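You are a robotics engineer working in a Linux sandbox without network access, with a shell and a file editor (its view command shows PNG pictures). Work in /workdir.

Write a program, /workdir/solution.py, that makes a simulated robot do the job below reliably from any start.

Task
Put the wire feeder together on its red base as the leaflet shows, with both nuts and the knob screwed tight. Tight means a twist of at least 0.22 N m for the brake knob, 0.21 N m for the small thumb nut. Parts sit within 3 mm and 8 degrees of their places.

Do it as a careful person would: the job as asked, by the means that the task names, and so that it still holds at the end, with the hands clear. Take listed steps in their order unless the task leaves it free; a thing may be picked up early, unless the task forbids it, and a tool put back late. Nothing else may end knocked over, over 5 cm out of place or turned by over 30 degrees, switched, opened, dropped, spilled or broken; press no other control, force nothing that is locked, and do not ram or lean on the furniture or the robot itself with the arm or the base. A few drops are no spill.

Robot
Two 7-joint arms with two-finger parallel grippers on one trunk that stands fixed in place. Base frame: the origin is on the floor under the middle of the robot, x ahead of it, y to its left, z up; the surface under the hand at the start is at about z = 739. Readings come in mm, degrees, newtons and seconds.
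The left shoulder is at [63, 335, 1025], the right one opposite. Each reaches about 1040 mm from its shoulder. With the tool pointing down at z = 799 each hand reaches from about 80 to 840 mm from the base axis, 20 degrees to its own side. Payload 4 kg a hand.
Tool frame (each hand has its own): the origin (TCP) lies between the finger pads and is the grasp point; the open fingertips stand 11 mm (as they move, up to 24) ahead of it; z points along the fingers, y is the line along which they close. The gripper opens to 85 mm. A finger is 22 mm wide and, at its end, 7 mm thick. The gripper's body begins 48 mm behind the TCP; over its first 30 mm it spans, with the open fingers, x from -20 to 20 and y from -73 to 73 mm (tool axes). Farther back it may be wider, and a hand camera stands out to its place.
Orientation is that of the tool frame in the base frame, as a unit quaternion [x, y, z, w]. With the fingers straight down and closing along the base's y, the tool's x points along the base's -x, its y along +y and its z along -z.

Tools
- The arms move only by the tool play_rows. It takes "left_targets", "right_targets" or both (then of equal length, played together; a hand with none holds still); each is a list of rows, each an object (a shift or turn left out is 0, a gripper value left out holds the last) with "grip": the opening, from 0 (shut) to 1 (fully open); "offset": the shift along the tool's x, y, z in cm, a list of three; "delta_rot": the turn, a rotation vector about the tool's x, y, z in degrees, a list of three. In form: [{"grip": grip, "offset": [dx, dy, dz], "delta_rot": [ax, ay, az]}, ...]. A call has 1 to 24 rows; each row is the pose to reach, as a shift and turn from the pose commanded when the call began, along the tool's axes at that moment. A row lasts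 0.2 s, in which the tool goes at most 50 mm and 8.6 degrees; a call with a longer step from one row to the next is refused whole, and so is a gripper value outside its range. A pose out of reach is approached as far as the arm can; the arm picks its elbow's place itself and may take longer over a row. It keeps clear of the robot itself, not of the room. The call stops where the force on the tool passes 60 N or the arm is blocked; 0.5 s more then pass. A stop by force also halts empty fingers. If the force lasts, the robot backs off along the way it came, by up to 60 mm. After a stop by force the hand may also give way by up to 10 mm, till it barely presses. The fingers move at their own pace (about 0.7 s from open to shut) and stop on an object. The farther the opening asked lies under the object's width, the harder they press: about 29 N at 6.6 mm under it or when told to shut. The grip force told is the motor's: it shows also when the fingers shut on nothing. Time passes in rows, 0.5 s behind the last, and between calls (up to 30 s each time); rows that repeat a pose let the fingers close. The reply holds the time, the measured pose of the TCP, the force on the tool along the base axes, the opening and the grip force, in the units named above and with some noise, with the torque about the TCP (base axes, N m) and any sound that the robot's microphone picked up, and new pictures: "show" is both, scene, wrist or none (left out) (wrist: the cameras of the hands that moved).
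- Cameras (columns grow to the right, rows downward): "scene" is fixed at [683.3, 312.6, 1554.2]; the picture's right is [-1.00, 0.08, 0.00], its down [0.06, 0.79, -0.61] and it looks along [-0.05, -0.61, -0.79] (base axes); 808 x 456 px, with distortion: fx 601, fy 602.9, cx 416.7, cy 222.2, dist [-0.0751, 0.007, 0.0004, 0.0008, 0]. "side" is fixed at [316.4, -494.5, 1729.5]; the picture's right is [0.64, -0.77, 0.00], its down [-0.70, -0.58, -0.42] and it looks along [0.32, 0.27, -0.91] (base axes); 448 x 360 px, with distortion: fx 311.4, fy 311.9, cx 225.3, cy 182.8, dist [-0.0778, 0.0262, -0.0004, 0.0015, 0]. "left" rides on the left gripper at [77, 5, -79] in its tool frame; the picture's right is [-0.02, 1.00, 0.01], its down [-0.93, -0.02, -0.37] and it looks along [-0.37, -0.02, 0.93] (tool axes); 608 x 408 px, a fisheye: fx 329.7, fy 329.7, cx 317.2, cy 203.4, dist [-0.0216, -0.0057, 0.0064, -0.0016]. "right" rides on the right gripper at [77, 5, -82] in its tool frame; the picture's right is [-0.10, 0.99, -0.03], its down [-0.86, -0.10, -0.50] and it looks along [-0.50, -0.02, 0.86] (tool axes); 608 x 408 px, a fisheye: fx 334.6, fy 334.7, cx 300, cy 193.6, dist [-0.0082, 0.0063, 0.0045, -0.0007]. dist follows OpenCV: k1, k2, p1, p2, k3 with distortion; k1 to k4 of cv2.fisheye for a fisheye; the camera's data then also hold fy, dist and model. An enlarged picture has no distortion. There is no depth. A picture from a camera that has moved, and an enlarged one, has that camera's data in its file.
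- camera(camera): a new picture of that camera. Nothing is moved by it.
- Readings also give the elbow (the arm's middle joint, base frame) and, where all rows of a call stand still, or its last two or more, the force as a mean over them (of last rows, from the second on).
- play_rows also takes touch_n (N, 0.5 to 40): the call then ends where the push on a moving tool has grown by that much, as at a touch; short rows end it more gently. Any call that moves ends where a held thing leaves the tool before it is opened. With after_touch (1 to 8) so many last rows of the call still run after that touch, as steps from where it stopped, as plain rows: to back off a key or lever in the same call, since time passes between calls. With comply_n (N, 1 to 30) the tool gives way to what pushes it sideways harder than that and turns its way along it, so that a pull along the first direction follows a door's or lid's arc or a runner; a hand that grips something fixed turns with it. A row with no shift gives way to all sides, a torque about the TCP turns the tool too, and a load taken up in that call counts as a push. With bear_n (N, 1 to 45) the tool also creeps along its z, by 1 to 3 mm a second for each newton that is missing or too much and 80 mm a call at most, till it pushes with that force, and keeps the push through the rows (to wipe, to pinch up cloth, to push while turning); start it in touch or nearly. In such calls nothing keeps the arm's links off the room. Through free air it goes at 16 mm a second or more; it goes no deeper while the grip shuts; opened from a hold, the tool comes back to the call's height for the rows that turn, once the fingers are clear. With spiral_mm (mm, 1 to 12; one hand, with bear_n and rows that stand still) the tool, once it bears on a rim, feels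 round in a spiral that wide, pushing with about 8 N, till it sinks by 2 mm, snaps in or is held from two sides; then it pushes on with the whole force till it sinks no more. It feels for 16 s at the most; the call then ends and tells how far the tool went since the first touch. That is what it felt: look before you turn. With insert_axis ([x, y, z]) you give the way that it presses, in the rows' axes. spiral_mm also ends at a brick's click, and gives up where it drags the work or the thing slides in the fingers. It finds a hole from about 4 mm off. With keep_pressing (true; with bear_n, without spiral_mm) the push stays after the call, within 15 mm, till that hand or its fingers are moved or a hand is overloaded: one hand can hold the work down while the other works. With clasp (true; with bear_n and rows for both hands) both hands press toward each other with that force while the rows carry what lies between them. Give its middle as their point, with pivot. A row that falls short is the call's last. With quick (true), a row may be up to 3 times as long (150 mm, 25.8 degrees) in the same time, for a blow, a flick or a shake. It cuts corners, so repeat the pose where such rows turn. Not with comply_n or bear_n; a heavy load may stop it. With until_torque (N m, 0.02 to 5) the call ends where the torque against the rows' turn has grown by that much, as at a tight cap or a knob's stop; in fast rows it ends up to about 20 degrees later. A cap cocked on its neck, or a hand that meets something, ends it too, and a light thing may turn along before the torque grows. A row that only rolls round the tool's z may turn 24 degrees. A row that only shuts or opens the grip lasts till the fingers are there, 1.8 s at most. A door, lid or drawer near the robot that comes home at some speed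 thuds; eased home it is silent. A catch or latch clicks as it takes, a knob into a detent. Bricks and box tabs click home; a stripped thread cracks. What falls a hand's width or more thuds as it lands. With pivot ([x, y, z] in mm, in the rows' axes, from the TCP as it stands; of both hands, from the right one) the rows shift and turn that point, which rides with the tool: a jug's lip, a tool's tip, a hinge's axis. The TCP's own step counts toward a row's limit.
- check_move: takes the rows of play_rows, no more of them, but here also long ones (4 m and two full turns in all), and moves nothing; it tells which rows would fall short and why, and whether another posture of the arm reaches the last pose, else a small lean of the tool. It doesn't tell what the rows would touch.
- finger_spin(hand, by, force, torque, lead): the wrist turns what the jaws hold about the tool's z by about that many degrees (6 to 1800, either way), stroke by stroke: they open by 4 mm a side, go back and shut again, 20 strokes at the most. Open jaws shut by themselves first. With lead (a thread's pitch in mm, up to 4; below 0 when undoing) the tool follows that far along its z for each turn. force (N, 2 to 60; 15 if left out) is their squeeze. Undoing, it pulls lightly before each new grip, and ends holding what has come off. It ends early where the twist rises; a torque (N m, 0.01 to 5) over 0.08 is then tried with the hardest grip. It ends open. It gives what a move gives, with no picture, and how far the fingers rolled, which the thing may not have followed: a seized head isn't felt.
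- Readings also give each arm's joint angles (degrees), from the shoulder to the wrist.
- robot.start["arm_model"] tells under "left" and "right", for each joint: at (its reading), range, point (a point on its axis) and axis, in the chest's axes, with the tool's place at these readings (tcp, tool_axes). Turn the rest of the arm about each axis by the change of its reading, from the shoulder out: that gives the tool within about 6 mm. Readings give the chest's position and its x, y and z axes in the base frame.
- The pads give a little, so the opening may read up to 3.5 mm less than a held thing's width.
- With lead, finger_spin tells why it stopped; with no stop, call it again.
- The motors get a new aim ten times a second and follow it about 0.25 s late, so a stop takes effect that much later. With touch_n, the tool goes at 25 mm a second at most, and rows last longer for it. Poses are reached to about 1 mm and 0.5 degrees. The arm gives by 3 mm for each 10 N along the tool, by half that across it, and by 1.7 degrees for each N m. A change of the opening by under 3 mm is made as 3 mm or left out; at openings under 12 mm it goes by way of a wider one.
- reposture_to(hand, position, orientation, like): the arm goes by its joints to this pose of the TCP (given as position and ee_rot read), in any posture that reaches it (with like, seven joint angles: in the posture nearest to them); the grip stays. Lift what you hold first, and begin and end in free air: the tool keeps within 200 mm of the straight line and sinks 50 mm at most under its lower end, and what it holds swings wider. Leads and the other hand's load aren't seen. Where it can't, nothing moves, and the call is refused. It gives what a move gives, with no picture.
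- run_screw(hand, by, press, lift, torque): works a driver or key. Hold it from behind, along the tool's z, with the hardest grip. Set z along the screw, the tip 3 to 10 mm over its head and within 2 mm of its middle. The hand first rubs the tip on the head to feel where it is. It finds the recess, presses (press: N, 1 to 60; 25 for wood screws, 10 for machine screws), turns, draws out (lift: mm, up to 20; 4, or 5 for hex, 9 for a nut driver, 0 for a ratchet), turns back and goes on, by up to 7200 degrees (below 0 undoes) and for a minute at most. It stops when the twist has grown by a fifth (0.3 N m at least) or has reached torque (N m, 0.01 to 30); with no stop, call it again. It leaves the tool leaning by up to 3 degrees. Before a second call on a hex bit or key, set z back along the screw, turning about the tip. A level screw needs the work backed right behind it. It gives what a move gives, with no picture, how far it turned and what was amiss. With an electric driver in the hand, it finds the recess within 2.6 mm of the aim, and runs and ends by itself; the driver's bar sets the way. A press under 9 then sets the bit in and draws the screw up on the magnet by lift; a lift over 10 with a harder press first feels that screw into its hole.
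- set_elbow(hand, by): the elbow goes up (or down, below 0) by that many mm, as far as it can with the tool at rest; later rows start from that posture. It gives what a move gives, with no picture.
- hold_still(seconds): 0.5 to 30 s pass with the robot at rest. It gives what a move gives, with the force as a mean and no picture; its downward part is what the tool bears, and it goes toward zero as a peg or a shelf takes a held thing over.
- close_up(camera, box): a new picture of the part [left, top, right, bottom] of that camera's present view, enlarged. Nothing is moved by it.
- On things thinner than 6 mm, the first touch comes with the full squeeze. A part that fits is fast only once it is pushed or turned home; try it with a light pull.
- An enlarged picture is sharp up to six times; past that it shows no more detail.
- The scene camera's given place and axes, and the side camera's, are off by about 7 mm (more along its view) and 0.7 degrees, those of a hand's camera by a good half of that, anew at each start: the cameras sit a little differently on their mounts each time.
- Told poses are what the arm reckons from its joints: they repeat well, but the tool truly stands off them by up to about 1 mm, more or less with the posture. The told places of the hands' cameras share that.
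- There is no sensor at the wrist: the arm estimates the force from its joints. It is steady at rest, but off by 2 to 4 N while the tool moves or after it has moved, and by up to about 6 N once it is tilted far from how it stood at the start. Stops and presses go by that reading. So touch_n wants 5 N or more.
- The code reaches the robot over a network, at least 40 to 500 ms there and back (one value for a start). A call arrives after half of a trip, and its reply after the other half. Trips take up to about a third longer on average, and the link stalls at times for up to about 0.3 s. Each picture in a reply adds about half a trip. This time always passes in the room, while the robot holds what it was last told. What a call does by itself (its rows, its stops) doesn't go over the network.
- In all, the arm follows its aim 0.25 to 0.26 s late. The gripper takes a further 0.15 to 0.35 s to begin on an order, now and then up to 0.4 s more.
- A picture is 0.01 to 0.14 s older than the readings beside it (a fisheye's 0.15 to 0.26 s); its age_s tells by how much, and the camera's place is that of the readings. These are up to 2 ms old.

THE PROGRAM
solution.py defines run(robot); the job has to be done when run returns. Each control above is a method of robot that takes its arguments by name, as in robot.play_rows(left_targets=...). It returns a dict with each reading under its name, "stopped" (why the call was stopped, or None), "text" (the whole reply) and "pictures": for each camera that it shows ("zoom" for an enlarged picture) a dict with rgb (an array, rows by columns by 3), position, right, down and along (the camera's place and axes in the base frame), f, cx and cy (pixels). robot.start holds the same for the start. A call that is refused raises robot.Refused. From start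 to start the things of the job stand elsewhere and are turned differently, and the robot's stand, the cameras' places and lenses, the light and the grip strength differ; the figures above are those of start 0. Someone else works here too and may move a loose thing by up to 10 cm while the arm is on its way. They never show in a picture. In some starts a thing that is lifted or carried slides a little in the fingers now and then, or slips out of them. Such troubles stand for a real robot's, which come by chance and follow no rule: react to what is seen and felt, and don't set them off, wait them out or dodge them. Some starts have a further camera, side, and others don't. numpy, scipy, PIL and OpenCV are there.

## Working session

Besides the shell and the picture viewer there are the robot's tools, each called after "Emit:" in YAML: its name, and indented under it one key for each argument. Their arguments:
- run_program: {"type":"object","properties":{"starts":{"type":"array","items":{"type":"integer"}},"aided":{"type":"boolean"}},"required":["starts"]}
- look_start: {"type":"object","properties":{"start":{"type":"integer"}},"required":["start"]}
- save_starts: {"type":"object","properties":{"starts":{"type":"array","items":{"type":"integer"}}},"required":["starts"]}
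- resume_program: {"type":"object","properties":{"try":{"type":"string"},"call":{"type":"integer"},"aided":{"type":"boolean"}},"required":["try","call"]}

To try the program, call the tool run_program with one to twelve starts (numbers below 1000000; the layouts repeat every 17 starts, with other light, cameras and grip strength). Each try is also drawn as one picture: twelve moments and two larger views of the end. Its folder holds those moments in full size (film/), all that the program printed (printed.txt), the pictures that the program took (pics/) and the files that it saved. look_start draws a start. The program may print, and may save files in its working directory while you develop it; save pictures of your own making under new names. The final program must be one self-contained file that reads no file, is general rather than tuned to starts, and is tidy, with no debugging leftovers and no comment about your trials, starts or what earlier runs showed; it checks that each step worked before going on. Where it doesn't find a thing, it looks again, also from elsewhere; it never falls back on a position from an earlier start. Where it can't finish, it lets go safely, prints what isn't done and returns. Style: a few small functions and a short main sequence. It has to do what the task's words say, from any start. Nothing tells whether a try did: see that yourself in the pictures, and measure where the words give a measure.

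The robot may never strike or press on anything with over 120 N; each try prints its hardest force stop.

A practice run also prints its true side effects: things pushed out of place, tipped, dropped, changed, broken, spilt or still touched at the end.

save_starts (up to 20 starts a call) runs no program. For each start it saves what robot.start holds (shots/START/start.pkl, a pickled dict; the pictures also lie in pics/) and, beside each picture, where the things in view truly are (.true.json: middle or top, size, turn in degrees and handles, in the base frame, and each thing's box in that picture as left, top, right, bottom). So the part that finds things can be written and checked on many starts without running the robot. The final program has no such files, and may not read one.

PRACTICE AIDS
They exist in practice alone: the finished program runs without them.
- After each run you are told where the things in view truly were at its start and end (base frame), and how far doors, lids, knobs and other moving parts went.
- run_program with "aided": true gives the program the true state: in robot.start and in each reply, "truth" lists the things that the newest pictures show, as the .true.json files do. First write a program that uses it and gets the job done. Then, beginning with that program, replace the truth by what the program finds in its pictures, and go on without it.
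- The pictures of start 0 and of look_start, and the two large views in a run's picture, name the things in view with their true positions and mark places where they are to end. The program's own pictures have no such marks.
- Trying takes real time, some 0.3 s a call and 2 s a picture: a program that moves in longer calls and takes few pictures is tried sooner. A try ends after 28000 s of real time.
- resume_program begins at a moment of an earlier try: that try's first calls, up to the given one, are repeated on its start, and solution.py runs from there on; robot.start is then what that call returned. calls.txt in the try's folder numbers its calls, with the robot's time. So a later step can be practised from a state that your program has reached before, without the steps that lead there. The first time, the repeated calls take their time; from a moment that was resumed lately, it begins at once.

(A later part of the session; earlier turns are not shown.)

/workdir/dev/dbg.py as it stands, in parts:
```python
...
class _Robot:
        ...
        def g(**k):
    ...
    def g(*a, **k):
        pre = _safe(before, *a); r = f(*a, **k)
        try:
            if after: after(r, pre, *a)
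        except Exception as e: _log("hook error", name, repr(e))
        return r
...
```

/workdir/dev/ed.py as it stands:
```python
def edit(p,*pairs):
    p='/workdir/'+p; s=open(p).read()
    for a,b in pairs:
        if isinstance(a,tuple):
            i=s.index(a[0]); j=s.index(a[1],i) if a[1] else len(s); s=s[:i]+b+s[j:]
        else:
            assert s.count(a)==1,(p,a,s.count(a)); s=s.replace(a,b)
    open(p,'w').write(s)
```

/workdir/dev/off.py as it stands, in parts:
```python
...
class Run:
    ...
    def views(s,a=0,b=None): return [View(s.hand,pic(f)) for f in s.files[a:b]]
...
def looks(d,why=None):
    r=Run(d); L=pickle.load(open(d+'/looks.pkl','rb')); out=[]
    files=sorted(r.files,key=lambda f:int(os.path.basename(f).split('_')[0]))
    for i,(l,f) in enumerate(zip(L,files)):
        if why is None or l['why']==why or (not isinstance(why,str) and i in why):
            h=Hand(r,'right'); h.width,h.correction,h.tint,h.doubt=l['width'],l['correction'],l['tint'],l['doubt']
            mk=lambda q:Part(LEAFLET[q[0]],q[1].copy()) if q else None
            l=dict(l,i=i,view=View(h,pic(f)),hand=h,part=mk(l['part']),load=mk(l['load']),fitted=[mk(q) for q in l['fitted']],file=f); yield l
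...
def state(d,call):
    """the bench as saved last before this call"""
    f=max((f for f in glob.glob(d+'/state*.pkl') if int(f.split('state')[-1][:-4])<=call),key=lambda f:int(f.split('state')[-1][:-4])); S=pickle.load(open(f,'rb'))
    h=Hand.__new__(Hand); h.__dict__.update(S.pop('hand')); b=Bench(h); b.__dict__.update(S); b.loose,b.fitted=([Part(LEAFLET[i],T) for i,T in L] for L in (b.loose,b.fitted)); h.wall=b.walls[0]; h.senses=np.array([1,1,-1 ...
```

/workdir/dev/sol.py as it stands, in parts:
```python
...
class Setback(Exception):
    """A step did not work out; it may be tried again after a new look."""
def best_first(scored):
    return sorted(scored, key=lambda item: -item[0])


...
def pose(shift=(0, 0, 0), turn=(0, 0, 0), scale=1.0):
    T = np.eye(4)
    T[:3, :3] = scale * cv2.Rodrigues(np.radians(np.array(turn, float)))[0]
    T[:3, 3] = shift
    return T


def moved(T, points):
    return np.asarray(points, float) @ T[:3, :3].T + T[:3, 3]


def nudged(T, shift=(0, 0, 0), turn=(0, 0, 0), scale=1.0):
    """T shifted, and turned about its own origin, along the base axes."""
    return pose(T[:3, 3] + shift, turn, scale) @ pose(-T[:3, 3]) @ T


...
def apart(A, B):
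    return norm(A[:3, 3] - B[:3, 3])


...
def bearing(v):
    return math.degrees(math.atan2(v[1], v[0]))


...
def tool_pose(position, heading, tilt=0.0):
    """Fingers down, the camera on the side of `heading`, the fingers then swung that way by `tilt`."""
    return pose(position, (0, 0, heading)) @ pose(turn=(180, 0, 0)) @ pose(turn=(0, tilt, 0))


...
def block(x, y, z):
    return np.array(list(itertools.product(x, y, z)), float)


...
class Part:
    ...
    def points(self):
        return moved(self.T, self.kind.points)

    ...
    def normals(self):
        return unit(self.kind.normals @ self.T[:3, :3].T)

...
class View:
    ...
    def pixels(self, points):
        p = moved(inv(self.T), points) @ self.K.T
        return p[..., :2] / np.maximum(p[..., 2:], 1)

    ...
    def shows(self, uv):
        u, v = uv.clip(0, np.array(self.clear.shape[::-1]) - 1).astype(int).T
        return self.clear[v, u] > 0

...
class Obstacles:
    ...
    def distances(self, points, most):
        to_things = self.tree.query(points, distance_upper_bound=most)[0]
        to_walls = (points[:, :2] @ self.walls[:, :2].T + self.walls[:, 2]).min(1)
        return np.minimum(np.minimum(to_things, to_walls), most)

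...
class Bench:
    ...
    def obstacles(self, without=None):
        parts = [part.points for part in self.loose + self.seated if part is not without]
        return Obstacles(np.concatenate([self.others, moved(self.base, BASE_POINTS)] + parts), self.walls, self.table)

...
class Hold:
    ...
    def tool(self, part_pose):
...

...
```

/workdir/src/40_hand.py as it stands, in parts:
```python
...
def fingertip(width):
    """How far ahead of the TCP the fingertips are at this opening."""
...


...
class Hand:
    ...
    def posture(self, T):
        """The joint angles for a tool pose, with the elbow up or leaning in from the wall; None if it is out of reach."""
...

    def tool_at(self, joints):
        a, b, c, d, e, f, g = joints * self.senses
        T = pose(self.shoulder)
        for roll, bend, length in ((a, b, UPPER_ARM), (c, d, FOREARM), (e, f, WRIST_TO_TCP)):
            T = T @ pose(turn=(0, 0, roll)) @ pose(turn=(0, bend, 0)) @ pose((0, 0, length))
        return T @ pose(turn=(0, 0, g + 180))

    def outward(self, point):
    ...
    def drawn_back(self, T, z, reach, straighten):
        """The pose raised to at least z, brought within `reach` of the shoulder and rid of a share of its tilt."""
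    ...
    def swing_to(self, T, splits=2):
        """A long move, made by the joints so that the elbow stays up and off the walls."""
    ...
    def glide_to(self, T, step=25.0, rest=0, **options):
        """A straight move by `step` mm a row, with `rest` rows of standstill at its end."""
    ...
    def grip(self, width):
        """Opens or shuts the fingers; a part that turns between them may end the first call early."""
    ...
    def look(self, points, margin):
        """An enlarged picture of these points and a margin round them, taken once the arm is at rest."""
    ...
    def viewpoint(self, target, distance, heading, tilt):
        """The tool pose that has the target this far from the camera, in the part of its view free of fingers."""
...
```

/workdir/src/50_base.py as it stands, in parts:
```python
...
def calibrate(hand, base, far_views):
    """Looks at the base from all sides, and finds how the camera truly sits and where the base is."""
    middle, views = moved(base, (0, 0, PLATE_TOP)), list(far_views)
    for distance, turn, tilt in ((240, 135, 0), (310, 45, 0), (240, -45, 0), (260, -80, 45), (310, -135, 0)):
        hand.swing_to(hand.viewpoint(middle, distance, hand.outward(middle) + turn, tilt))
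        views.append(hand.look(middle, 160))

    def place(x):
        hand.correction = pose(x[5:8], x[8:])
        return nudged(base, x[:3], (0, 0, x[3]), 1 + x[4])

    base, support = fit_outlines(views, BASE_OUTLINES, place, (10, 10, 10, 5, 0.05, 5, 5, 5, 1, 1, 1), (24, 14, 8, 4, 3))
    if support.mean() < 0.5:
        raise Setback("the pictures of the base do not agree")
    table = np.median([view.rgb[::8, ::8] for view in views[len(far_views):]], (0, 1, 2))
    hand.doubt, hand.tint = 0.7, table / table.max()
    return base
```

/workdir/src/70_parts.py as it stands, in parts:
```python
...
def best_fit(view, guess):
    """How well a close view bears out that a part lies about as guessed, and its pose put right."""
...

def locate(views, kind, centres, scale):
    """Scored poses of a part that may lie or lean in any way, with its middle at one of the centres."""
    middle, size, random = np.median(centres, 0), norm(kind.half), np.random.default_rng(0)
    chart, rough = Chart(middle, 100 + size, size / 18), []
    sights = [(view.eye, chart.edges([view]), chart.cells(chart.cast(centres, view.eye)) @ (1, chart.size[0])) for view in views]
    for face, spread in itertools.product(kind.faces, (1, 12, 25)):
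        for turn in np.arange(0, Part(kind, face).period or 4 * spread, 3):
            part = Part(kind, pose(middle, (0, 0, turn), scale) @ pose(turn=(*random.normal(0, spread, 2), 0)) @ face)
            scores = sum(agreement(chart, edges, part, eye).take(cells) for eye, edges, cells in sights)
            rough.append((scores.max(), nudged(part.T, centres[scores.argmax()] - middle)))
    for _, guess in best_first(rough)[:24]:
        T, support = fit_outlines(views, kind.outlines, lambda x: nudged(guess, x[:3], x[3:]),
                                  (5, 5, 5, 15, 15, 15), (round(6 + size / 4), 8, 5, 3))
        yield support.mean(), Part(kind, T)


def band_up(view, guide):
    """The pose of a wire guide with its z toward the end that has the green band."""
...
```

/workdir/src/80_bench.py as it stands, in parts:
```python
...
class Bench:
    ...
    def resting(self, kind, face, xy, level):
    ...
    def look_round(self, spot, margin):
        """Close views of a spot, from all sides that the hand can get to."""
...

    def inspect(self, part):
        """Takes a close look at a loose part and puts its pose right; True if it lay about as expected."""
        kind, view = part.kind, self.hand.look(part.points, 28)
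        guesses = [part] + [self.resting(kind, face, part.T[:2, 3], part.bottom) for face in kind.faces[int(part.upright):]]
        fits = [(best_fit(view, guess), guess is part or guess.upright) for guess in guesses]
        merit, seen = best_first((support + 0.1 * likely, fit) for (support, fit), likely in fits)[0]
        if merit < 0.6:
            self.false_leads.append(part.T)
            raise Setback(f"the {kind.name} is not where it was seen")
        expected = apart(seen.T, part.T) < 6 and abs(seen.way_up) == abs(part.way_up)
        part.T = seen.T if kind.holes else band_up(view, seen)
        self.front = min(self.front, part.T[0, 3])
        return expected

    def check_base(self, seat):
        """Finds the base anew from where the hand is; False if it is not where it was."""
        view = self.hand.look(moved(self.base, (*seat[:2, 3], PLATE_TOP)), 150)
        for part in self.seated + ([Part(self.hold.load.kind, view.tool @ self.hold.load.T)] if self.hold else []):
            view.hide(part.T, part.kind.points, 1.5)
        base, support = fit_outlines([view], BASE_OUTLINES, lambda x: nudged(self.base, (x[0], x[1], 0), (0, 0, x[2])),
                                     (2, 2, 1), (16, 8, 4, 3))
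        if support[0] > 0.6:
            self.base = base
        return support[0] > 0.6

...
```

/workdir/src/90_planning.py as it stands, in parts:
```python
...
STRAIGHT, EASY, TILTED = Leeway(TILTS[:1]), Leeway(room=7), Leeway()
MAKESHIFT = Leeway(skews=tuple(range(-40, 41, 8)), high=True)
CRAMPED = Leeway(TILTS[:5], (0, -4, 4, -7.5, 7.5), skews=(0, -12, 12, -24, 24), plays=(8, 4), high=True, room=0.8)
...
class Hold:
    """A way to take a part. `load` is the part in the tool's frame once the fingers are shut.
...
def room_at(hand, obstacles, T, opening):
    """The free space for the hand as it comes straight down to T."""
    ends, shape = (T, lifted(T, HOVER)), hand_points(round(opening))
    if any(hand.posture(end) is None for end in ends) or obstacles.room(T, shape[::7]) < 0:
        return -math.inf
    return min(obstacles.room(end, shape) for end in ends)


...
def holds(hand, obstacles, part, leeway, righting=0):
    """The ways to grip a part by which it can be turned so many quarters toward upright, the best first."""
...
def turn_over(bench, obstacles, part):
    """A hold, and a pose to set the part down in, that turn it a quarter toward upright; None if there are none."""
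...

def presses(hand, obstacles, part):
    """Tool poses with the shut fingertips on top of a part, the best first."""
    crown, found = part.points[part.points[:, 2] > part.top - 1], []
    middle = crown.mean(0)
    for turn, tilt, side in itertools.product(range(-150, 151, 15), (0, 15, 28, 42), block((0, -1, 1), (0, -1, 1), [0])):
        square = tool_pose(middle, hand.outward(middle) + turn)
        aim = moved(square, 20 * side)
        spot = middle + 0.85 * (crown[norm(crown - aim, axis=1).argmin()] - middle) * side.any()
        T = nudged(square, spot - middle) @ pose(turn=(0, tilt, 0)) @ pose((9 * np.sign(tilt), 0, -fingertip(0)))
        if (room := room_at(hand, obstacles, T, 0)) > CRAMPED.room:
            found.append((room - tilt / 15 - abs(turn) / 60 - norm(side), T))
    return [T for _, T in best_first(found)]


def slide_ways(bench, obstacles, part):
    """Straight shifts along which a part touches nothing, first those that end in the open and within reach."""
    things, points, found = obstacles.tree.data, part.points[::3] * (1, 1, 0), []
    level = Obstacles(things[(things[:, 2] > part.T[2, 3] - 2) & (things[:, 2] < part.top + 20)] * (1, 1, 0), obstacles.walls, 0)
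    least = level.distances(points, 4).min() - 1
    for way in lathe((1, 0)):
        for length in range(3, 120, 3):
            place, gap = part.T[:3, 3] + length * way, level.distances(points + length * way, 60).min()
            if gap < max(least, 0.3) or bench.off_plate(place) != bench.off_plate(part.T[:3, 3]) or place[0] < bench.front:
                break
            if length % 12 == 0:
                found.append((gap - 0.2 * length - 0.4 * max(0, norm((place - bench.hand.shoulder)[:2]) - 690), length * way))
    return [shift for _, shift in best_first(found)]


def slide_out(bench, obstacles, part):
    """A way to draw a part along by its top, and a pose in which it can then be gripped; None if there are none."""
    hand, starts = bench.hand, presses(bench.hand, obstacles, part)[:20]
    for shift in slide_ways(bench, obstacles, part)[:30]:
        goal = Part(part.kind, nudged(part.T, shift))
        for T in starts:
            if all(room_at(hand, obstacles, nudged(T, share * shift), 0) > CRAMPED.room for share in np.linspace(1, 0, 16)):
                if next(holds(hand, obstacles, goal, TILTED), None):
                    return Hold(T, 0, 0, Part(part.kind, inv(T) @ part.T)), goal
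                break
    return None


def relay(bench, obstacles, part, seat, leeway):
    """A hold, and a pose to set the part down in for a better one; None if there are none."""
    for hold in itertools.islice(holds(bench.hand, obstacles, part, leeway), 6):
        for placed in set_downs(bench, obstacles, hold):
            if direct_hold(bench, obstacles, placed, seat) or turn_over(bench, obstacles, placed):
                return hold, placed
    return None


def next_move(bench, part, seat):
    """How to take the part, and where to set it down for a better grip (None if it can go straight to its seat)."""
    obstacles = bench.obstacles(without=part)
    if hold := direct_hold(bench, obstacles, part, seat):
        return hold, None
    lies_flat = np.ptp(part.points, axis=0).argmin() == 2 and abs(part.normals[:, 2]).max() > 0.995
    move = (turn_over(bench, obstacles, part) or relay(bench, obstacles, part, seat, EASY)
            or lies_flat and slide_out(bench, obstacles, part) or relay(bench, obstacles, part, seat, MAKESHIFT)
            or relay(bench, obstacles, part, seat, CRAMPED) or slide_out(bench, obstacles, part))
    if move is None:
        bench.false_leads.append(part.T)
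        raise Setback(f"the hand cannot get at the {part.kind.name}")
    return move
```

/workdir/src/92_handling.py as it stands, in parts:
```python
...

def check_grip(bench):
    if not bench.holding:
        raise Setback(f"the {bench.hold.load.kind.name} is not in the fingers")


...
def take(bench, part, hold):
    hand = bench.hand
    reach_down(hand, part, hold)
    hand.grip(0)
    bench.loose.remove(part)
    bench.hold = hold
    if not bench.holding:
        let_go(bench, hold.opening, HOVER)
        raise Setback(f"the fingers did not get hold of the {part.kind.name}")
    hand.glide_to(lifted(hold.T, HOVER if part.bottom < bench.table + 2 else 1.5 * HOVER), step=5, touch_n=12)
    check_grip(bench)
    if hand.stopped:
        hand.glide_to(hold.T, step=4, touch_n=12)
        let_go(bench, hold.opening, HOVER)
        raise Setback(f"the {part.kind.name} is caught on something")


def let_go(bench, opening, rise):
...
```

```bash
cd /workdir && cat > dev/t_vis.py <<'E'
import sys; sys.path.insert(0,'/workdir/dev')
from off import *
R=[]
for d in sorted(sum((glob.glob('/workdir/runs/'+a) for a in sys.argv[1:]),[])):
    for l in looks(d,'inspect'):
        v,p=l['view'],l['part']; R.append((round(v.shows(v.pixels(p.points)).mean(),2),round(math.degrees(math.asin(v.tool[2,0]))),p.kind.name[-5:],d[-7:]))
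R.sort(); print(len(R),R[:30])
E
python dev/t_vis.py '040*' '036*' '026*' | sed 's/np.float64//g'; grep -h -i -B1 -A4 "inspect \[8[78].* -47" runs/*_start{14,31}/log.txt | grep -v glide | cut -c1-170 | head -20
```

```text
298 [((0.0), 42, 'oller', 'start48'), ((0.0), 42, 'oller', 'start48'), ((0.0), 42, 'oller', 'start48'), ((0.0), 42, 'oller', 'start48'), ((0.0), 42, 'oller', 'start48'), ((0.0), 42, 'oller', 'start48'), ((0.0), 42, 'oller', 'start48'), ((0.0), 42, 'oller', 'start48'), ((0.25), 42, 'spool', 'start47'), ((0.48), 28, 'oller', 'start48'), ((0.58), 28, 'oller', 'start48'), ((0.72), 15, 'cover', 'start61'), ((0.72), 60, 'cover', 'start44'), ((0.73), 55, 'cover', 'start61'), ((1.0), -34, 'oller', 'start45'), ((1.0), -20, 'oller', 'start48'), ((1.0), -10, ' bush', 'start32'), ((1.0), -10, ' bush', 'start44'), ((1.0), -10, ' ring', 'start34'), ((1.0), -10, 'b nut', 'start33'), ((1.0), -10, 'cover', 'start33'), ((1.0), 0, ' bush', 'start29'), ((1.0), 0, ' bush', 'start29'), ((1.0), 0, ' bush', 'start29'), ((1.0), 0, ' bush', 'start29'), ((1.0), 0, ' bush', 'start29'), ((1.0), 0, ' bush', 'start32'), ((1.0), 0, ' bush', 'start32'), ((1.0), 0, ' bush', 'start32'), ((1.0), 0, ' bush', 'start32')]
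c324 z81 ROLLER (57.25, -11.5)
c332 z82 inspect [881.39 -475.91] moved [0.39 0.09] up 1 sup [1. 0.91] [0.48] [0.42] [0.51] True
c332 z82 take tilt 35.0 open 14.0 q [-18. 71. 0. 46. -34. 39. 60.]
--
c983 z261 ROLLER (57.3, -11.5)
c988 z262 inspect [879.64 -476.54] moved [0.64 -2.54] up 1 sup [0.93 0.98] True
c992 z262 take tilt 28 bank 0 open 28.0 q [-17. 76. 0. 29. -21. 53. 48.]
```

```bash
cd /workdir && cp -r src src_v3 && cat > /tmp/e.py <<'E'
import sys; sys.path.insert(0,'/workdir/dev')
from ed import edit
edit('src/40_hand.py',('''    def tool_at(self''','''    def can_glide(self, poses):
        """Whether the arm goes straight through these poses without swinging its wrist, and so its elbow, round."""
        postures = [self.posture(T) for T in poses]
        return all(joints is not None for joints in postures) and np.ptp(postures, axis=0)[4] < 25

    def tool_at(self'''))
edit('src/50_base.py',('''        hand.swing_to(hand.viewpoint(middle, distance, hand.outward(middle) + turn, tilt))
        views.append(hand.look(middle, 160))
''','''        T = hand.drawn_back(hand.viewpoint(middle, distance, hand.outward(middle) + turn, tilt), 0, 660, 0)
        if hand.posture(T) is not None:
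            hand.swing_to(T)
            views.append(hand.look(middle, 160))
'''))
edit('src/70_parts.py',('''def locate(views''','''def recognise(view, part, others):
    """The part as a close view shows it, lying as expected or in one of the other ways; None if it is not seen."""
    if view.shows(view.pixels(part.points)).mean() < 0.45:
        return None
    fits = [(best_fit(view, guess), guess is part or guess.upright) for guess in [part] + others]
    merit, seen = best_first((support + 0.1 * likely, fit) for (support, fit), likely in fits)[0]
    return Part(part.kind, seen.T if part.kind.holes else band_up(view, seen)) if merit > 0.6 else None


def locate(views'''))
edit('src/80_bench.py',(('    def inspect(self','    def check_base'),'''    def inspect(self, part):
        """Takes a close look at a loose part and puts its pose right; True if it lay about as expected."""
        fallen = [self.resting(part.kind, face, part.T[:2, 3], part.bottom) for face in part.kind.faces[int(part.upright):]]
        from_elsewhere = itertools.islice(self.look_round(part.T[:3, 3], 28 + norm(part.kind.half)), 2)
        for view in itertools.chain([self.hand.look(part.points, 28)], from_elsewhere):
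            if seen := recognise(view, part, fallen):
                expected = apart(seen.T, part.T) < 6 and abs(seen.way_up) == abs(part.way_up)
                part.T, self.front = seen.T, min(self.front, seen.T[0, 3])
                return expected
        self.false_leads.append(part.T)
        raise Setback(f"the {part.kind.name} is not where it was seen")

'''))
edit('src/90_planning.py',('if any(hand.posture(end) is None for end in ends) or','if not hand.can_glide(ends) or'),
(('def presses(','def slide_ways'),'''def presses(hand, obstacles, part):
    """Tool poses with the shut fingertips on top of a part, the best first."""
    crown, found = part.points[part.points[:, 2] > part.top - 1], []
    middle = crown.mean(0)
    for turn, tilt, side in itertools.product(range(-150, 151, 15), (0, 15, 28, 42), block((0, -1, 1), (0, -1, 1), [0])):
        square = tool_pose(middle, hand.outward(middle) + turn)
        aim = moved(square, 20 * side)
        spot = middle + 0.85 * (crown[norm(crown - aim, axis=1).argmin()] - middle) * side.any()
        T = nudged(square, spot - middle) @ pose(turn=(0, tilt, 0)) @ pose((9 * np.sign(tilt), 0, -fingertip(0)))
        if (room := room_at(hand, obstacles, T, 0)) > 0:
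            found.append((room - tilt / 15 - abs(turn) / 60 - norm(side), T))
    return [T for _, T in best_first(found)]


'''),
(('def slide_out(','def relay'),'''def slides(bench, obstacles, part, room):
    """Ways to draw a part along by its top, each with the pose in which it ends."""
    hand, starts, tried = bench.hand, presses(bench.hand, obstacles, part)[:20], []
    for shift in slide_ways(bench, obstacles, part) if starts else ():
        if all(norm(shift - other) > 0.3 * norm(shift) for other in tried):
            tried.append(shift)
            for T in starts:
                way = [nudged(T, share * shift) for share in np.linspace(1, 0, 16)]
                if hand.can_glide(way) and all(room_at(hand, obstacles, at, 0) > room for at in way):
                    yield Hold(T, 0, 0, Part(part.kind, inv(T) @ part.T)), Part(part.kind, nudged(part.T, shift))
                    break


def slide_out(bench, obstacles, part, leeway, legs=1):
    """The first of so many slides after which a part can be gripped; None if there is none."""
    for hold, goal in itertools.islice(slides(bench, obstacles, part, leeway.room), 12):
        if next(holds(bench.hand, obstacles, goal, TILTED), None) if legs == 1 else slide_out(bench, obstacles, goal, leeway, legs - 1):
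            return hold, goal
    return None


'''),
(('    lies_flat = ','    if move is None'),'''    lies_flat = np.ptp(part.points, axis=0).argmin() == 2 and abs(part.normals[:, 2]).max() > 0.995
    move = turn_over(bench, obstacles, part)
    for leeway, legs in ((EASY, 1), (TILTED, 2)):
        move = move or relay(bench, obstacles, part, seat, leeway) or lies_flat and slide_out(bench, obstacles, part, leeway, legs)
    move = (move or relay(bench, obstacles, part, seat, MAKESHIFT) or relay(bench, obstacles, part, seat, CRAMPED)
            or slide_out(bench, obstacles, part, CRAMPED, 2))
'''))
edit('src/90_planning.py',(('def slide_out(','def relay'),'''def slide_out(bench, obstacles, part, leeway, legs):
    """The first of at most so many slides after which a part can be gripped; None if there is none."""
    moves = list(itertools.islice(slides(bench, obstacles, part, leeway.room), 12))
    enough = (move for move in moves if next(holds(bench.hand, obstacles, move[1], TILTED), None))
    leading_on = (move for move in moves if legs > 1 and slide_out(bench, obstacles, move[1], leeway, legs - 1))
    return next(itertools.chain(enough, leading_on), None)


'''))
edit('src/92_handling.py',('''    check_grip(bench)
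    if hand.stopped:
        hand.glide_to(hold.T''','''    if hand.stopped:
        hand.grip(0)
        check_grip(bench)
        hand.glide_to(hold.T'''),('''is caught on something")
''','''is caught on something")
    check_grip(bench)
'''))
E
python /tmp/e.py && dev/build.sh dev/dbg.py && cat dev/both.sh && time dev/both.sh dev/t_plan.py c
```

```text
#!/bin/sh
export OMP_NUM_THREADS=1 OPENBLAS_NUM_THREADS=1
(python3 "$@" 0 1 2 3 4 5 6 7 & python3 "$@" 8 9 10 11 12 13 14 15 16; wait) 2>&1 | sort -n -s -k1,1
0 65 12s 1s
1 58 14s 1s | guide(982,-29)t48 l0 r11 p17
2 63 11s 1s | cover(825,-192)t20 l0 r12 p14
3 69 49s 1s | cover(782,-44)t28 l0 r6 p24 | spool(741,314)t42 l0 r12 p14 |  knob(804,331)t60 l0 r12 p14
4 60 14s 1s
5 63 12s 1s | spool(885,81)t55 l0 r12 p14
6 69 11s 1s |  bush(702,-396)t42 l0 r12 p14 |  bush(758,273)t42 l0 r12 p14 | cover(727,-44)t10 l0 r12 p14
7 68 15s 1s | cover(753,-362)t42 l0 r9 p8
8 53 12s 1s |  bush(736,-104)t0 l0 r5 p14
9 66 12s 1s
10 64 13s 1s | cover(775,-408)t0 l0 r12 DRAG36 | cover(742,-394)t42 l0 r12 p14
11 65 13s 1s
12 68 15s 1s | cover(544,-214)t0 l0 r12 p8 | b nut(722,-204)t0 l0 r7 p14
13 59 14s 1s |  bush(626,-681)t48 l0 r12 p14 | spool(961,-98)t42 l0 r12 DRAG72
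14 69 21s 1s | oller(881,-476)t42 l0 r3 DRAG36 | oller(845,-481)t28 l0 r8 p14
15 57 11s 1s |  bush(772,-394)t0 l0 r4 p14 | cover(729,-282)t0 l0 r12 p8
16 63 12s 1s | cover(413,-347)t-10 l0 r12 p14
real	2m25.893s
user	4m34.543s
sys	0m0.758s
```

```bash
cd /workdir && cat > /tmp/t.py <<'E'
import sys; sys.path.insert(0,'/workdir/dev')
from off import *
b=state('runs/040_start37',470); p=[q for q in b.loose if q.kind.name=='cover'][0]; ob=b.obstacles(p); h=b.hand
t=time.time(); P=presses(h,ob,p); print(len(P),time.time()-t,[(round(math.degrees(math.asin(T[2,0]))),round(bearing(T[:,0]))) for T in P[:20]])
t=time.time(); W=slide_ways(b,ob,p); print(len(W),time.time()-t)
far={}
for w in W: far[round(bearing(w))]=max(far.get(round(bearing(w)),0),round(norm(w)))
print(sorted(far.items()))
t=time.time(); print([ (g.T-p.T)[:2,3].round() for _,g in slides(b,ob,p,2.5)],time.time()-t)
im=np.full((700,700,3),255,np.uint8)
for X,c in ((ob.tree.data[ob.tree.data[:,2]>p.top+20],(200,200,200)),(ob.tree.data[ob.tree.data[:,2]<p.top+20],(0,0,0)),(p.points,(0,0,255))):
    for x in X: cv2.circle(im,(int(350-x[1]),int(1100-x[0])),1,c,-1)
cv2.imwrite('view/a.png',im)
E
python /tmp/t.py
```

```text
183 1.0748045444488525 [(15, 21), (15, 6), (15, 36), (15, -9), (15, 51), (28, 21), (15, 21), (15, 21), (15, 21), (15, 21), (28, 6), (28, 36), (15, 6), (15, 6), (15, 6), (15, 6), (15, 36), (15, 36), (15, 36), (15, 36)]
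223 0.5143105983734131
[(-173, 12), (-165, 12), (-158, 12), (-150, 12), (-143, 12), (-135, 12), (-128, 12), (-120, 12), (-113, 12), (-105, 24), (-98, 48), (-90, 72), (-83, 84), (-75, 108), (-68, 108), (-60, 108), (-53, 108), (-45, 96), (-38, 84), (-30, 72), (-23, 60), (-15, 60), (-8, 60), (0, 48), (7, 48), (15, 60), (22, 60), (23, 48), (30, 60), (37, 60), (45, 60), (53, 72), (60, 84), (68, 96), (75, 108), (82, 108), (90, 108), (97, 108), (105, 108), (112, 108), (120, 48), (127, 36), (135, 24), (142, 12), (150, 12), (158, 12), (165, 12), (172, 12), (180, 12)]
[array([ 29., -38.]), array([21., 12.]), array([24., -3.]), array([ 29., -22.]), array([15., 19.]), array([ 21., -12.]), array([14., 33.]), array([12.,  3.]), array([12., -2.]), array([10.,  7.]), array([10., -6.]), array([ 6., 10.]), array([ 18., -31.]), array([ 23., -55.]), array([ 6., 23.]), array([ 15., -19.]), array([  7., -10.]), array([ 2., 12.]), array([ 6., 48.]), array([  3., -12.]), array([-3., 12.]), array([ 0., 36.]), array([-3., 24.]), array([  6., -23.]), array([  6., -48.]), array([  5., -36.]), array([ -2., -12.]), array([-7., 10.]), array([25., 25.]), array([35., -9.]), array([ 0., 72.]), array([ -6., -10.]), array([-10.,   6.]), array([ 42., -73.]), array([-10.,  -7.]), array([-12.,   2.]), array([-12.,  21.]), array([-12.,  -3.]), array([ -3., -24.]), array([33., 14.]), array([-14.,  33.]), array([-16.,  58.]), array([  0., -72.]), array([ 48., -37.]), array([-14., 107.]), array([23., 55.]), array([  28., -104.]), array([-32.,  78.]), array([48.,  0.]), array([ 58., -16.]), array([42., 42.]), array([25., 93.]), array([55., 23.]), array([42., 73.])] 5.002893686294556
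```

View /workdir/view/a.png

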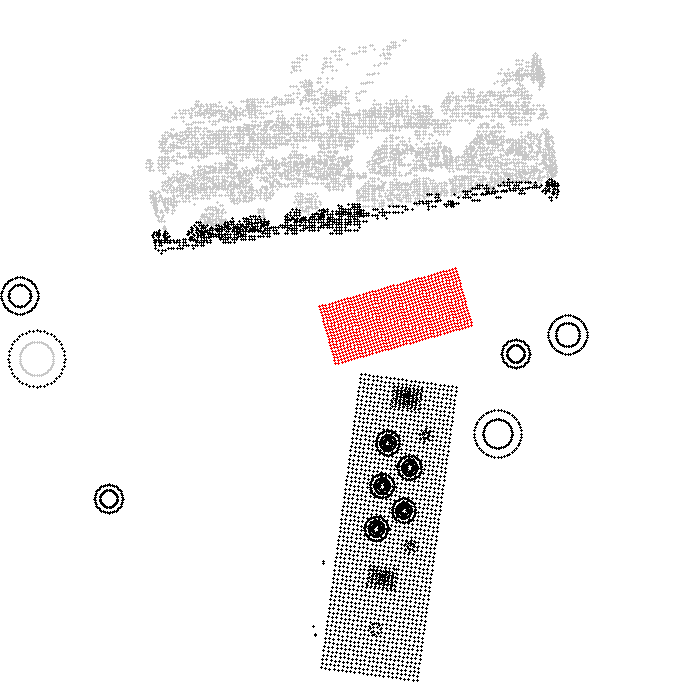

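```bash
cd /workdir && cat > /tmp/e.py <<'E'
import sys; sys.path.insert(0,'/workdir/dev')
from ed import edit
edit('src/90_planning.py',(('def slide_out(','def relay'),'''def slide_out(bench, obstacles, part, leeway, legs):
    """The first of at most so many slides after which a part can be gripped; None if there is none."""
    moves = list(slides(bench, obstacles, part, leeway.room))
    longest = sorted(moves, key=lambda move: -apart(move[1].T, part.T))[:8 * (legs > 1)]
    enough = (move for move in moves[:12] if next(holds(bench.hand, obstacles, move[1], TILTED), None))
    leading_on = (move for move in longest if slide_out(bench, obstacles, move[1], leeway, legs - 1))
    return next(itertools.chain(enough, leading_on), None)


'''),('level.distances(points + length * way, 60).min()','level.distances(points + length * way, 45).min()'),('- 0.4 * max(0, norm((place','- 0.7 * max(0, norm((place'))
E
python /tmp/e.py && dev/build.sh dev/dbg.py && (python dev/t_plan.py c 3 & python dev/t_plan.py c 10 13 14; wait)
```

```text
10 64 16s 1s | cover(775,-408)t0 l0 r12 DRAG36 | cover(742,-394)t42 l0 r12 p14
13 60 16s 1s |  bush(626,-681)t48 l0 r12 p14 | spool(961,-98)t42 l0 r12 DRAG108
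3 69 39s 1s | cover(782,-44)t28 l0 r12 DRAG108 | cover(768,63)t28 l0 r12 DRAG96 | cover(675,88)t28 l0 r12 p14 | spool(741,314)t42 l0 r12 p14 |  knob(804,331)t60 l0 r12 p14
14 71 22s 1s | oller(881,-476)t28 l0 r6 DRAG96
```

Emit:
run_program:
  starts: [54,65,75]

```text
start 54: the program ran to its end; ended at 2248 s after 1008 calls; force stops 0; side effects: none; picture: runs/041_start54/film.png
truly, at the start (base frame, mm): feeder base middle [571.0, -40.0, 773.0], turned -8.0 degrees; cork brake ring middle [665.0, -149.0, 739.0], turned -126.0 degrees; feed spool middle [740.0, 312.0, 750.0], turned 97.0 degrees; wide pressure ring middle [764.0, -219.0, 739.0], turned -19.0 degrees; brass bush middle [640.0, 203.0, 739.0], turned -69.0 degrees; grooved roller middle [614.0, 290.0, 740.0], turned 180.0 degrees; brass bush middle [841.0, -201.0, 739.0], turned 140.0 degrees; grooved roller middle [599.0, -249.0, 740.0], turned 142.0 degrees; brass bush middle [724.0, -257.0, 739.0], turned 122.0 degrees; grooved roller middle [535.0, -253.0, 740.0], turned 93.0 degrees; brass bush middle [766.0, 155.0, 739.0], turned -134.0 degrees; grooved roller middle [655.0, -296.0, 740.0], turned 163.0 degrees; brass bush middle [578.0, 166.0, 739.0], turned -142.0 degrees; grooved roller middle [772.0, 87.0, 740.0], turned -156.0 degrees; wire guide middle [510.0, 231.0, 752.0], turned 98.0 degrees; wire guide middle [734.0, 227.0, 752.0], turned -154.0 degrees
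truly, at the end (base frame, mm): feeder base middle [571.0, -39.0, 773.0], turned -8.0 degrees; cork brake ring middle [471.0, -25.0, 750.0], turned -158.0 degrees; feed spool middle [470.0, -25.0, 771.0], turned 89.0 degrees; wide pressure ring middle [469.0, -25.0, 792.0], turned 70.0 degrees; brass bush middle [613.0, -32.0, 750.0], turned -91.0 degrees; grooved roller middle [656.0, -39.0, 762.0], turned -176.0 degrees; brass bush middle [631.0, -60.0, 750.0], turned 153.0 degrees; grooved roller middle [588.0, -55.0, 762.0], turned 113.0 degrees; brass bush middle [571.0, -26.0, 750.0], turned 153.0 degrees; grooved roller middle [571.0, -26.0, 762.0], turned -162.0 degrees; brass bush middle [656.0, -39.0, 750.0], turned -114.0 degrees; grooved roller middle [613.0, -33.0, 762.0], turned 163.0 degrees; brass bush middle [588.0, -54.0, 750.0], turned -165.0 degrees; grooved roller middle [631.0, -60.0, 762.0], turned 150.0 degrees; wire guide middle [522.0, -32.0, 763.0], turned 171.0 degrees; wire guide middle [701.0, -58.0, 763.0], turned 172.0 degrees
Setback: the fingers did not get hold of the cover.
Setback: the fingers did not get hold of the cover.
The feeder is put together and tight.
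fitted 19 calls 1008 time 2248.3 elbow 141

start 65: the program ran to its end; ended at 2434 s after 1091 calls; force stops 0; side effects: none; picture: runs/041_start65/film.png
truly, at the start (base frame, mm): feeder base middle [622.0, -200.0, 774.0], turned -92.0 degrees; cork brake ring middle [792.0, -69.0, 742.0], turned -101.0 degrees; feed spool middle [761.0, 22.0, 752.0], turned 112.0 degrees; wide pressure ring middle [535.0, -269.0, 742.0], turned -52.0 degrees; brass bush middle [585.0, -369.0, 742.0], turned 124.0 degrees; grooved roller middle [867.0, 93.0, 743.0], turned -135.0 degrees; brass bush middle [418.0, -378.0, 742.0], turned -125.0 degrees; grooved roller middle [644.0, -426.0, 743.0], turned 44.0 degrees; brass bush middle [640.0, -469.0, 742.0], turned -134.0 degrees; grooved roller middle [559.0, 86.0, 743.0], turned -121.0 degrees; brass bush middle [456.0, -362.0, 742.0], turned -59.0 degrees; grooved roller middle [505.0, -81.0, 743.0], turned -22.0 degrees; brass bush middle [436.0, 22.0, 742.0], turned 51.0 degrees; grooved roller middle [881.0, -475.0, 743.0], turned 136.0 degrees; wire guide middle [516.0, 12.0, 755.0], turned 112.0 degrees; wire guide middle [737.0, -391.0, 755.0], turned -9.0 degrees
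truly, at the end (base frame, mm): feeder base middle [622.0, -200.0, 774.0], turned -92.0 degrees; cork brake ring middle [792.0, -69.0, 742.0], turned -101.0 degrees; feed spool middle [761.0, 22.0, 752.0], turned 112.0 degrees; wide pressure ring middle [535.0, -269.0, 742.0], turned -52.0 degrees; brass bush middle [608.0, -259.0, 752.0], turned -123.0 degrees; grooved roller middle [867.0, 93.0, 743.0], turned -135.0 degrees; brass bush middle [634.0, -197.0, 752.0], turned -104.0 degrees; grooved roller middle [609.0, -217.0, 764.0], turned 126.0 degrees; brass bush middle [632.0, -281.0, 752.0], turned -73.0 degrees; grooved roller middle [633.0, -239.0, 764.0], turned 96.0 degrees; brass bush middle [610.0, -217.0, 752.0], turned 7.0 degrees; grooved roller middle [634.0, -197.0, 764.0], turned -37.0 degrees; brass bush middle [633.0, -239.0, 752.0], turned 20.0 degrees; grooved roller middle [883.0, -467.0, 743.0], turned 132.0 degrees; wire guide middle [516.0, 12.0, 755.0], turned 112.0 degrees; wire guide middle [737.0, -391.0, 755.0], turned -9.0 degrees
Setback: the hand cannot get at the roller.
Setback: the roller is not where it was seen.
Setback: the roller is not where it was seen.
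Setback: no good grip on the roller.
Setback: the roller is not where it was seen.
Setback: the hand cannot get at the roller.
Setback: the roller is not where it was seen.
Setback: the roller is not where it was seen.
Giving up: the roller could not be fitted.
Not done: roller, roller, wire guide, wire guide, cover, thumb nut, thumb nut, cork ring, spool, pressure ring, brake knob
fitted 8 calls 1091 time 2434.1 elbow 68

start 75: the program ran to its end; ended at 2359 s after 1044 calls; force stops 0; side effects: none; picture: runs/041_start75/film.png
truly, at the start (base frame, mm): feeder base middle [665.0, -55.0, 778.0], turned -72.0 degrees; cork brake ring middle [647.0, -253.0, 746.0], turned -174.0 degrees; feed spool middle [569.0, -107.0, 756.0], turned 140.0 degrees; wide pressure ring middle [640.0, 262.0, 746.0], turned -8.0 degrees; brass bush middle [437.0, 45.0, 746.0], turned -177.0 degrees; grooved roller middle [526.0, 212.0, 747.0], turned 59.0 degrees; brass bush middle [484.0, -168.0, 746.0], turned -48.0 degrees; grooved roller middle [518.0, -257.0, 747.0], turned 88.0 degrees; brass bush middle [589.0, -279.0, 746.0], turned 131.0 degrees; grooved roller middle [465.0, -128.0, 747.0], turned -173.0 degrees; brass bush middle [734.0, -207.0, 746.0], turned -73.0 degrees; grooved roller middle [893.0, -354.0, 747.0], turned -17.0 degrees; brass bush middle [764.0, -98.0, 746.0], turned -29.0 degrees; grooved roller middle [738.0, 240.0, 747.0], turned -143.0 degrees; wire guide middle [689.0, 208.0, 758.0], turned -120.0 degrees; wire guide middle [551.0, -10.0, 758.0], turned -121.0 degrees
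truly, at the end (base frame, mm): feeder base middle [665.0, -55.0, 778.0], turned -72.0 degrees; cork brake ring middle [636.0, 37.0, 756.0], turned -166.0 degrees; feed spool middle [635.0, 37.0, 776.0], turned 180.0 degrees; wide pressure ring middle [635.0, 37.0, 796.0], turned 37.0 degrees; brass bush middle [689.0, -88.0, 756.0], turned 160.0 degrees; grooved roller middle [689.0, -89.0, 768.0], turned -50.0 degrees; brass bush middle [676.0, -49.0, 756.0], turned -7.0 degrees; grooved roller middle [676.0, -49.0, 768.0], turned 99.0 degrees; brass bush middle [660.0, -76.0, 756.0], turned -118.0 degrees; grooved roller middle [660.0, -76.0, 768.0], turned -119.0 degrees; brass bush middle [673.0, -115.0, 756.0], turned 51.0 degrees; grooved roller middle [673.0, -115.0, 768.0], turned 97.0 degrees; grooved roller middle [702.0, -127.0, 768.0], turned 157.0 degrees; wire guide middle [704.0, -174.0, 769.0], turned 108.0 degrees; wire guide middle [651.0, -9.0, 769.0], turned -72.0 degrees; roller cover middle [674.0, -94.0, 779.0], turned -72.0 degrees
Setback: the arm was stopped: stopped (right hand): the held thing left the tool; the commanded pose is now the measured one.
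Setback: the fingers did not get hold of the roller.
The feeder is put together and tight.
fitted 19 calls 1044 time 2358.9 elbow 120
```

```bash
cd /workdir && python dev/lg.py '041*' | cut -c1-170 | head -70
```

```text
== 041_start54
  BUSH c76 z21 stop: row 10: TOUCH [570.1 -27.4 793.] [-3.3 0.9 2.6] w 15.2
  ROLLER c269 z59 stop: row 11: TOUCH [613. -33.2 793.8] [-1.5 0.8 0.3] w 23.7
  ROLLER c270 z59 stop: row 6: TOUCH [613.1 -33.2 793.9] [-1.3 0.5 0.4] w 23.7
  ROLLER c271 z59 stop: row 10: SANK [612.6 -33.5 783.1] [-0.9 1.3 1.4] w 23.7
  ROLLER c306 z65 stop: row 11: TOUCH [630.9 -60.7 793.7] [-1.9 1.4 1.1] w 23.7
  GUIDE c381 z79 height 0.72 sup [0.39] True
  COVER c424 z86 SETBACK the fingers did not get hold of the cover [0.65 0.82] [0.65 0.02]
  COVER c478 z101 stop: row 1: the held thing left the tool [775.8 4.3 769.] [0.1 0.2 -1.3] w 0.0
  COVER c481 z101 SETBACK the fingers did not get hold of the cover [0.75 0.58 0.97] [0.77 0.02 0.02]
  COVER c530 z116 inspect [799.46 -35.77] moved [0.36 1.33] up 1 sup [0.76 0.78 0.41] True
  COVER c530 z116 SLIDE [-32.15 77.61] tilt 28
  COVER c539 z117 SLIDE [-85.68 65.75] tilt 28
  COVER c548 z118 SLIDE [-107.08 14.1] tilt 15
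  NUT c669 z126 screwed True calls 9 grip 26.3
  NUT c789 z132 screwed True calls 13 grip 25.8
  RING c812 z137 stop: row 5: TOUCH [470.5 -25.8 813.1] [-2.6 2.1 2.1] w 47.7
  RING c813 z137 stop: row 5: TOUCH [470.5 -25.8 813.1] [-2.3 1.2 1.3] w 47.7
  RING c814 z137 stop: row 10: SANK [470.3 -25.8 767.2] [-0.4 3.3 3.7] w 47.7
  KNOB c894 z151 take tilt 60 bank 0 open 14.0 q [40. 89. -0. 25. -26. 8. 27.]
  KNOB c1000 z154 screwed True calls 9 grip 25.5
  KNOB c1008 z156 END cpu 346 fitted 19
== 041_start65
  ROLLER c251 z60 inspect [885.13 -475.24] moved [5.13 -2.24] up 0 sup [0.69] False
  ROLLER c263 z62 inspect [879.65 -468.42] moved [-5.48 6.82] up 0 sup [0.71] False
  ROLLER c263 z62 SETBACK the hand cannot get at the roller [0.57] [0.34]
  ROLLER c308 z76 hunt roller strangers 0.22(884,-480) 0.10(206,-150) 0.10(248,-135) 0.07(260,255)
  ROLLER c324 z81 search [884. -480.] 5 views: 0.9 [881. -474.] up 0.3 lean 0
  ROLLER c331 z82 SLIDE [-92.73 24.85] tilt 28
  ROLLER c347 z85 SETBACK the roller is not where it was seen [0.01 0.02] [0.01 0.02]
  ROLLER c392 z99 hunt roller strangers 0.23(885,-480) 0.15(1102,-810) 0.12(248,-135) 0.12(1299,-700)
  ROLLER c408 z104 search [885. -480.] 5 views: 0.87 [881. -473.] up 0.3 lean 1
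  ROLLER c413 z105 SLIDE [-92.73 24.85] tilt 28
  ROLLER c429 z108 SETBACK the roller is not where it was seen [0.01 0.02] [0.01 0.02]
  ROLLER c474 z122 hunt roller strangers 0.23(882,-478) 0.16(1102,-810) 0.12(248,-135) 0.11(1299,-699)
  ROLLER c490 z127 search [882. -478.] 5 views: 0.92 [878. -472.] up 0.7 lean 0
  ROLLER c499 z129 inspect [889.07 -476.41] moved [11.41 -4.84] up 0 sup [0.68] False
  ROLLER c517 z132 inspect [877.91 -471.69] moved [-11.16 4.72] up 1 sup [0.6 0.98] False
  ROLLER c527 z134 inspect [889.01 -476.21] moved [11.11 -4.52] up 0 sup [0.7] False
  ROLLER c545 z137 inspect [877.76 -471.68] moved [-11.26 4.53] up 1 sup [0.59 0.98] False
  ROLLER c555 z139 inspect [889.15 -474.71] moved [11.39 -3.03] up 0 sup [0.68] False
  ROLLER c572 z142 inspect [877.46 -471.94] moved [-11.69 2.77] up 1 sup [0.58 0.98] False
  ROLLER c580 z144 inspect [889.73 -475.1] moved [12.28 -3.17] up 0 sup [0.68] False
  ROLLER c599 z147 inspect [877.71 -471.87] moved [-12.02 3.23] up 1 sup [0.55 0.98] False
  ROLLER c609 z149 inspect [888.77 -474.11] moved [11.06 -2.23] up 0 sup [0.66] False
  ROLLER c626 z152 inspect [877.54 -471.82] moved [-11.23 2.28] up 1 sup [0.6 0.98] False
  ROLLER c636 z154 inspect [888.27 -476.44] moved [10.72 -4.62] up 0 sup [0.67] False
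  ROLLER c654 z157 inspect [877.72 -471.86] moved [-10.55 4.59] up 1 sup [0.56 0.98] False
  ROLLER c665 z159 inspect [888.71 -476.01] moved [10.99 -4.16] up 0 sup [0.66] False
  ROLLER c684 z162 inspect [877.74 -471.89] moved [-10.98 4.12] up 1 sup [0.58 0.98] False
  ROLLER c684 z162 SETBACK no good grip on the roller [0.06] [0.42]
  ROLLER c729 z176 hunt roller strangers 0.23(880,-480) 0.14(194,-141) 0.14(1270,-418) 0.13(267,-4)
  ROLLER c745 z181 search [880. -480.] 5 views: 0.89 [878. -472.] up 0.2 lean 1
  ROLLER c756 z183 inspect [889.22 -475.49] moved [11.56 -3.83] up 0 sup [0.67] False
  ROLLER c772 z186 inspect [877.77 -471.81] moved [-11.45 3.69] up 1 sup [0.55 0.98] False
  ROLLER c783 z188 inspect [882.36 -473.77] moved [4.59 -1.96] up 0 sup [0.65] False
  ROLLER c795 z190 inspect [882.23 -475.06] moved [-0.14 -1.29] up 0 sup [0.66] True
  ROLLER c799 z190 SLIDE [-92.73 24.85] tilt 28
  ROLLER c815 z193 SETBACK the roller is not where it was seen [0.01 0.02] [0.01 0.02]
  ROLLER c860 z207 hunt roller strangers 0.23(880,-480) 0.14(194,-141) 0.13(1272,-418) 0.13(267,-4)
  ROLLER c876 z212 search [880. -480.] 5 views: 0.91 [878. -472.] up 0.6 lean 0
  ROLLER c885 z214 inspect [889.17 -475.66] moved [11.49 -3.99] up 0 sup [0.71] False
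  ROLLER c902 z217 inspect [877.77 -472.04] moved [-11.41 3.62] up 1 sup [0.59 0.98] False
  ROLLER c912 z219 inspect [890.06 -473.64] moved [12.3 -1.59] up 0 sup [0.65] False
  ROLLER c912 z219 SETBACK the hand cannot get at the roller [0.65] [0.5]
  ROLLER c957 z233 hunt roller strangers 0.22(882,-480) 0.15(1102,-810) 0.15(1262,-206) 0.12(1299,-324)
  ROLLER c973 z238 search [882. -480.] 5 views: 0.9 [878. -472.] up -0.0 lean 2
  ROLLER c977 z239 SLIDE [-92.73 24.85] tilt 28
  ROLLER c993 z242 SETBACK the roller is not where it was seen [0.01 0.02] [0.01 0.02]
  ROLLER c1038 z256 hunt roller strangers 0.23(879,-478) 0.15(1102,-810) 0.15(1263,-206) 0.12(1299,-324)
```

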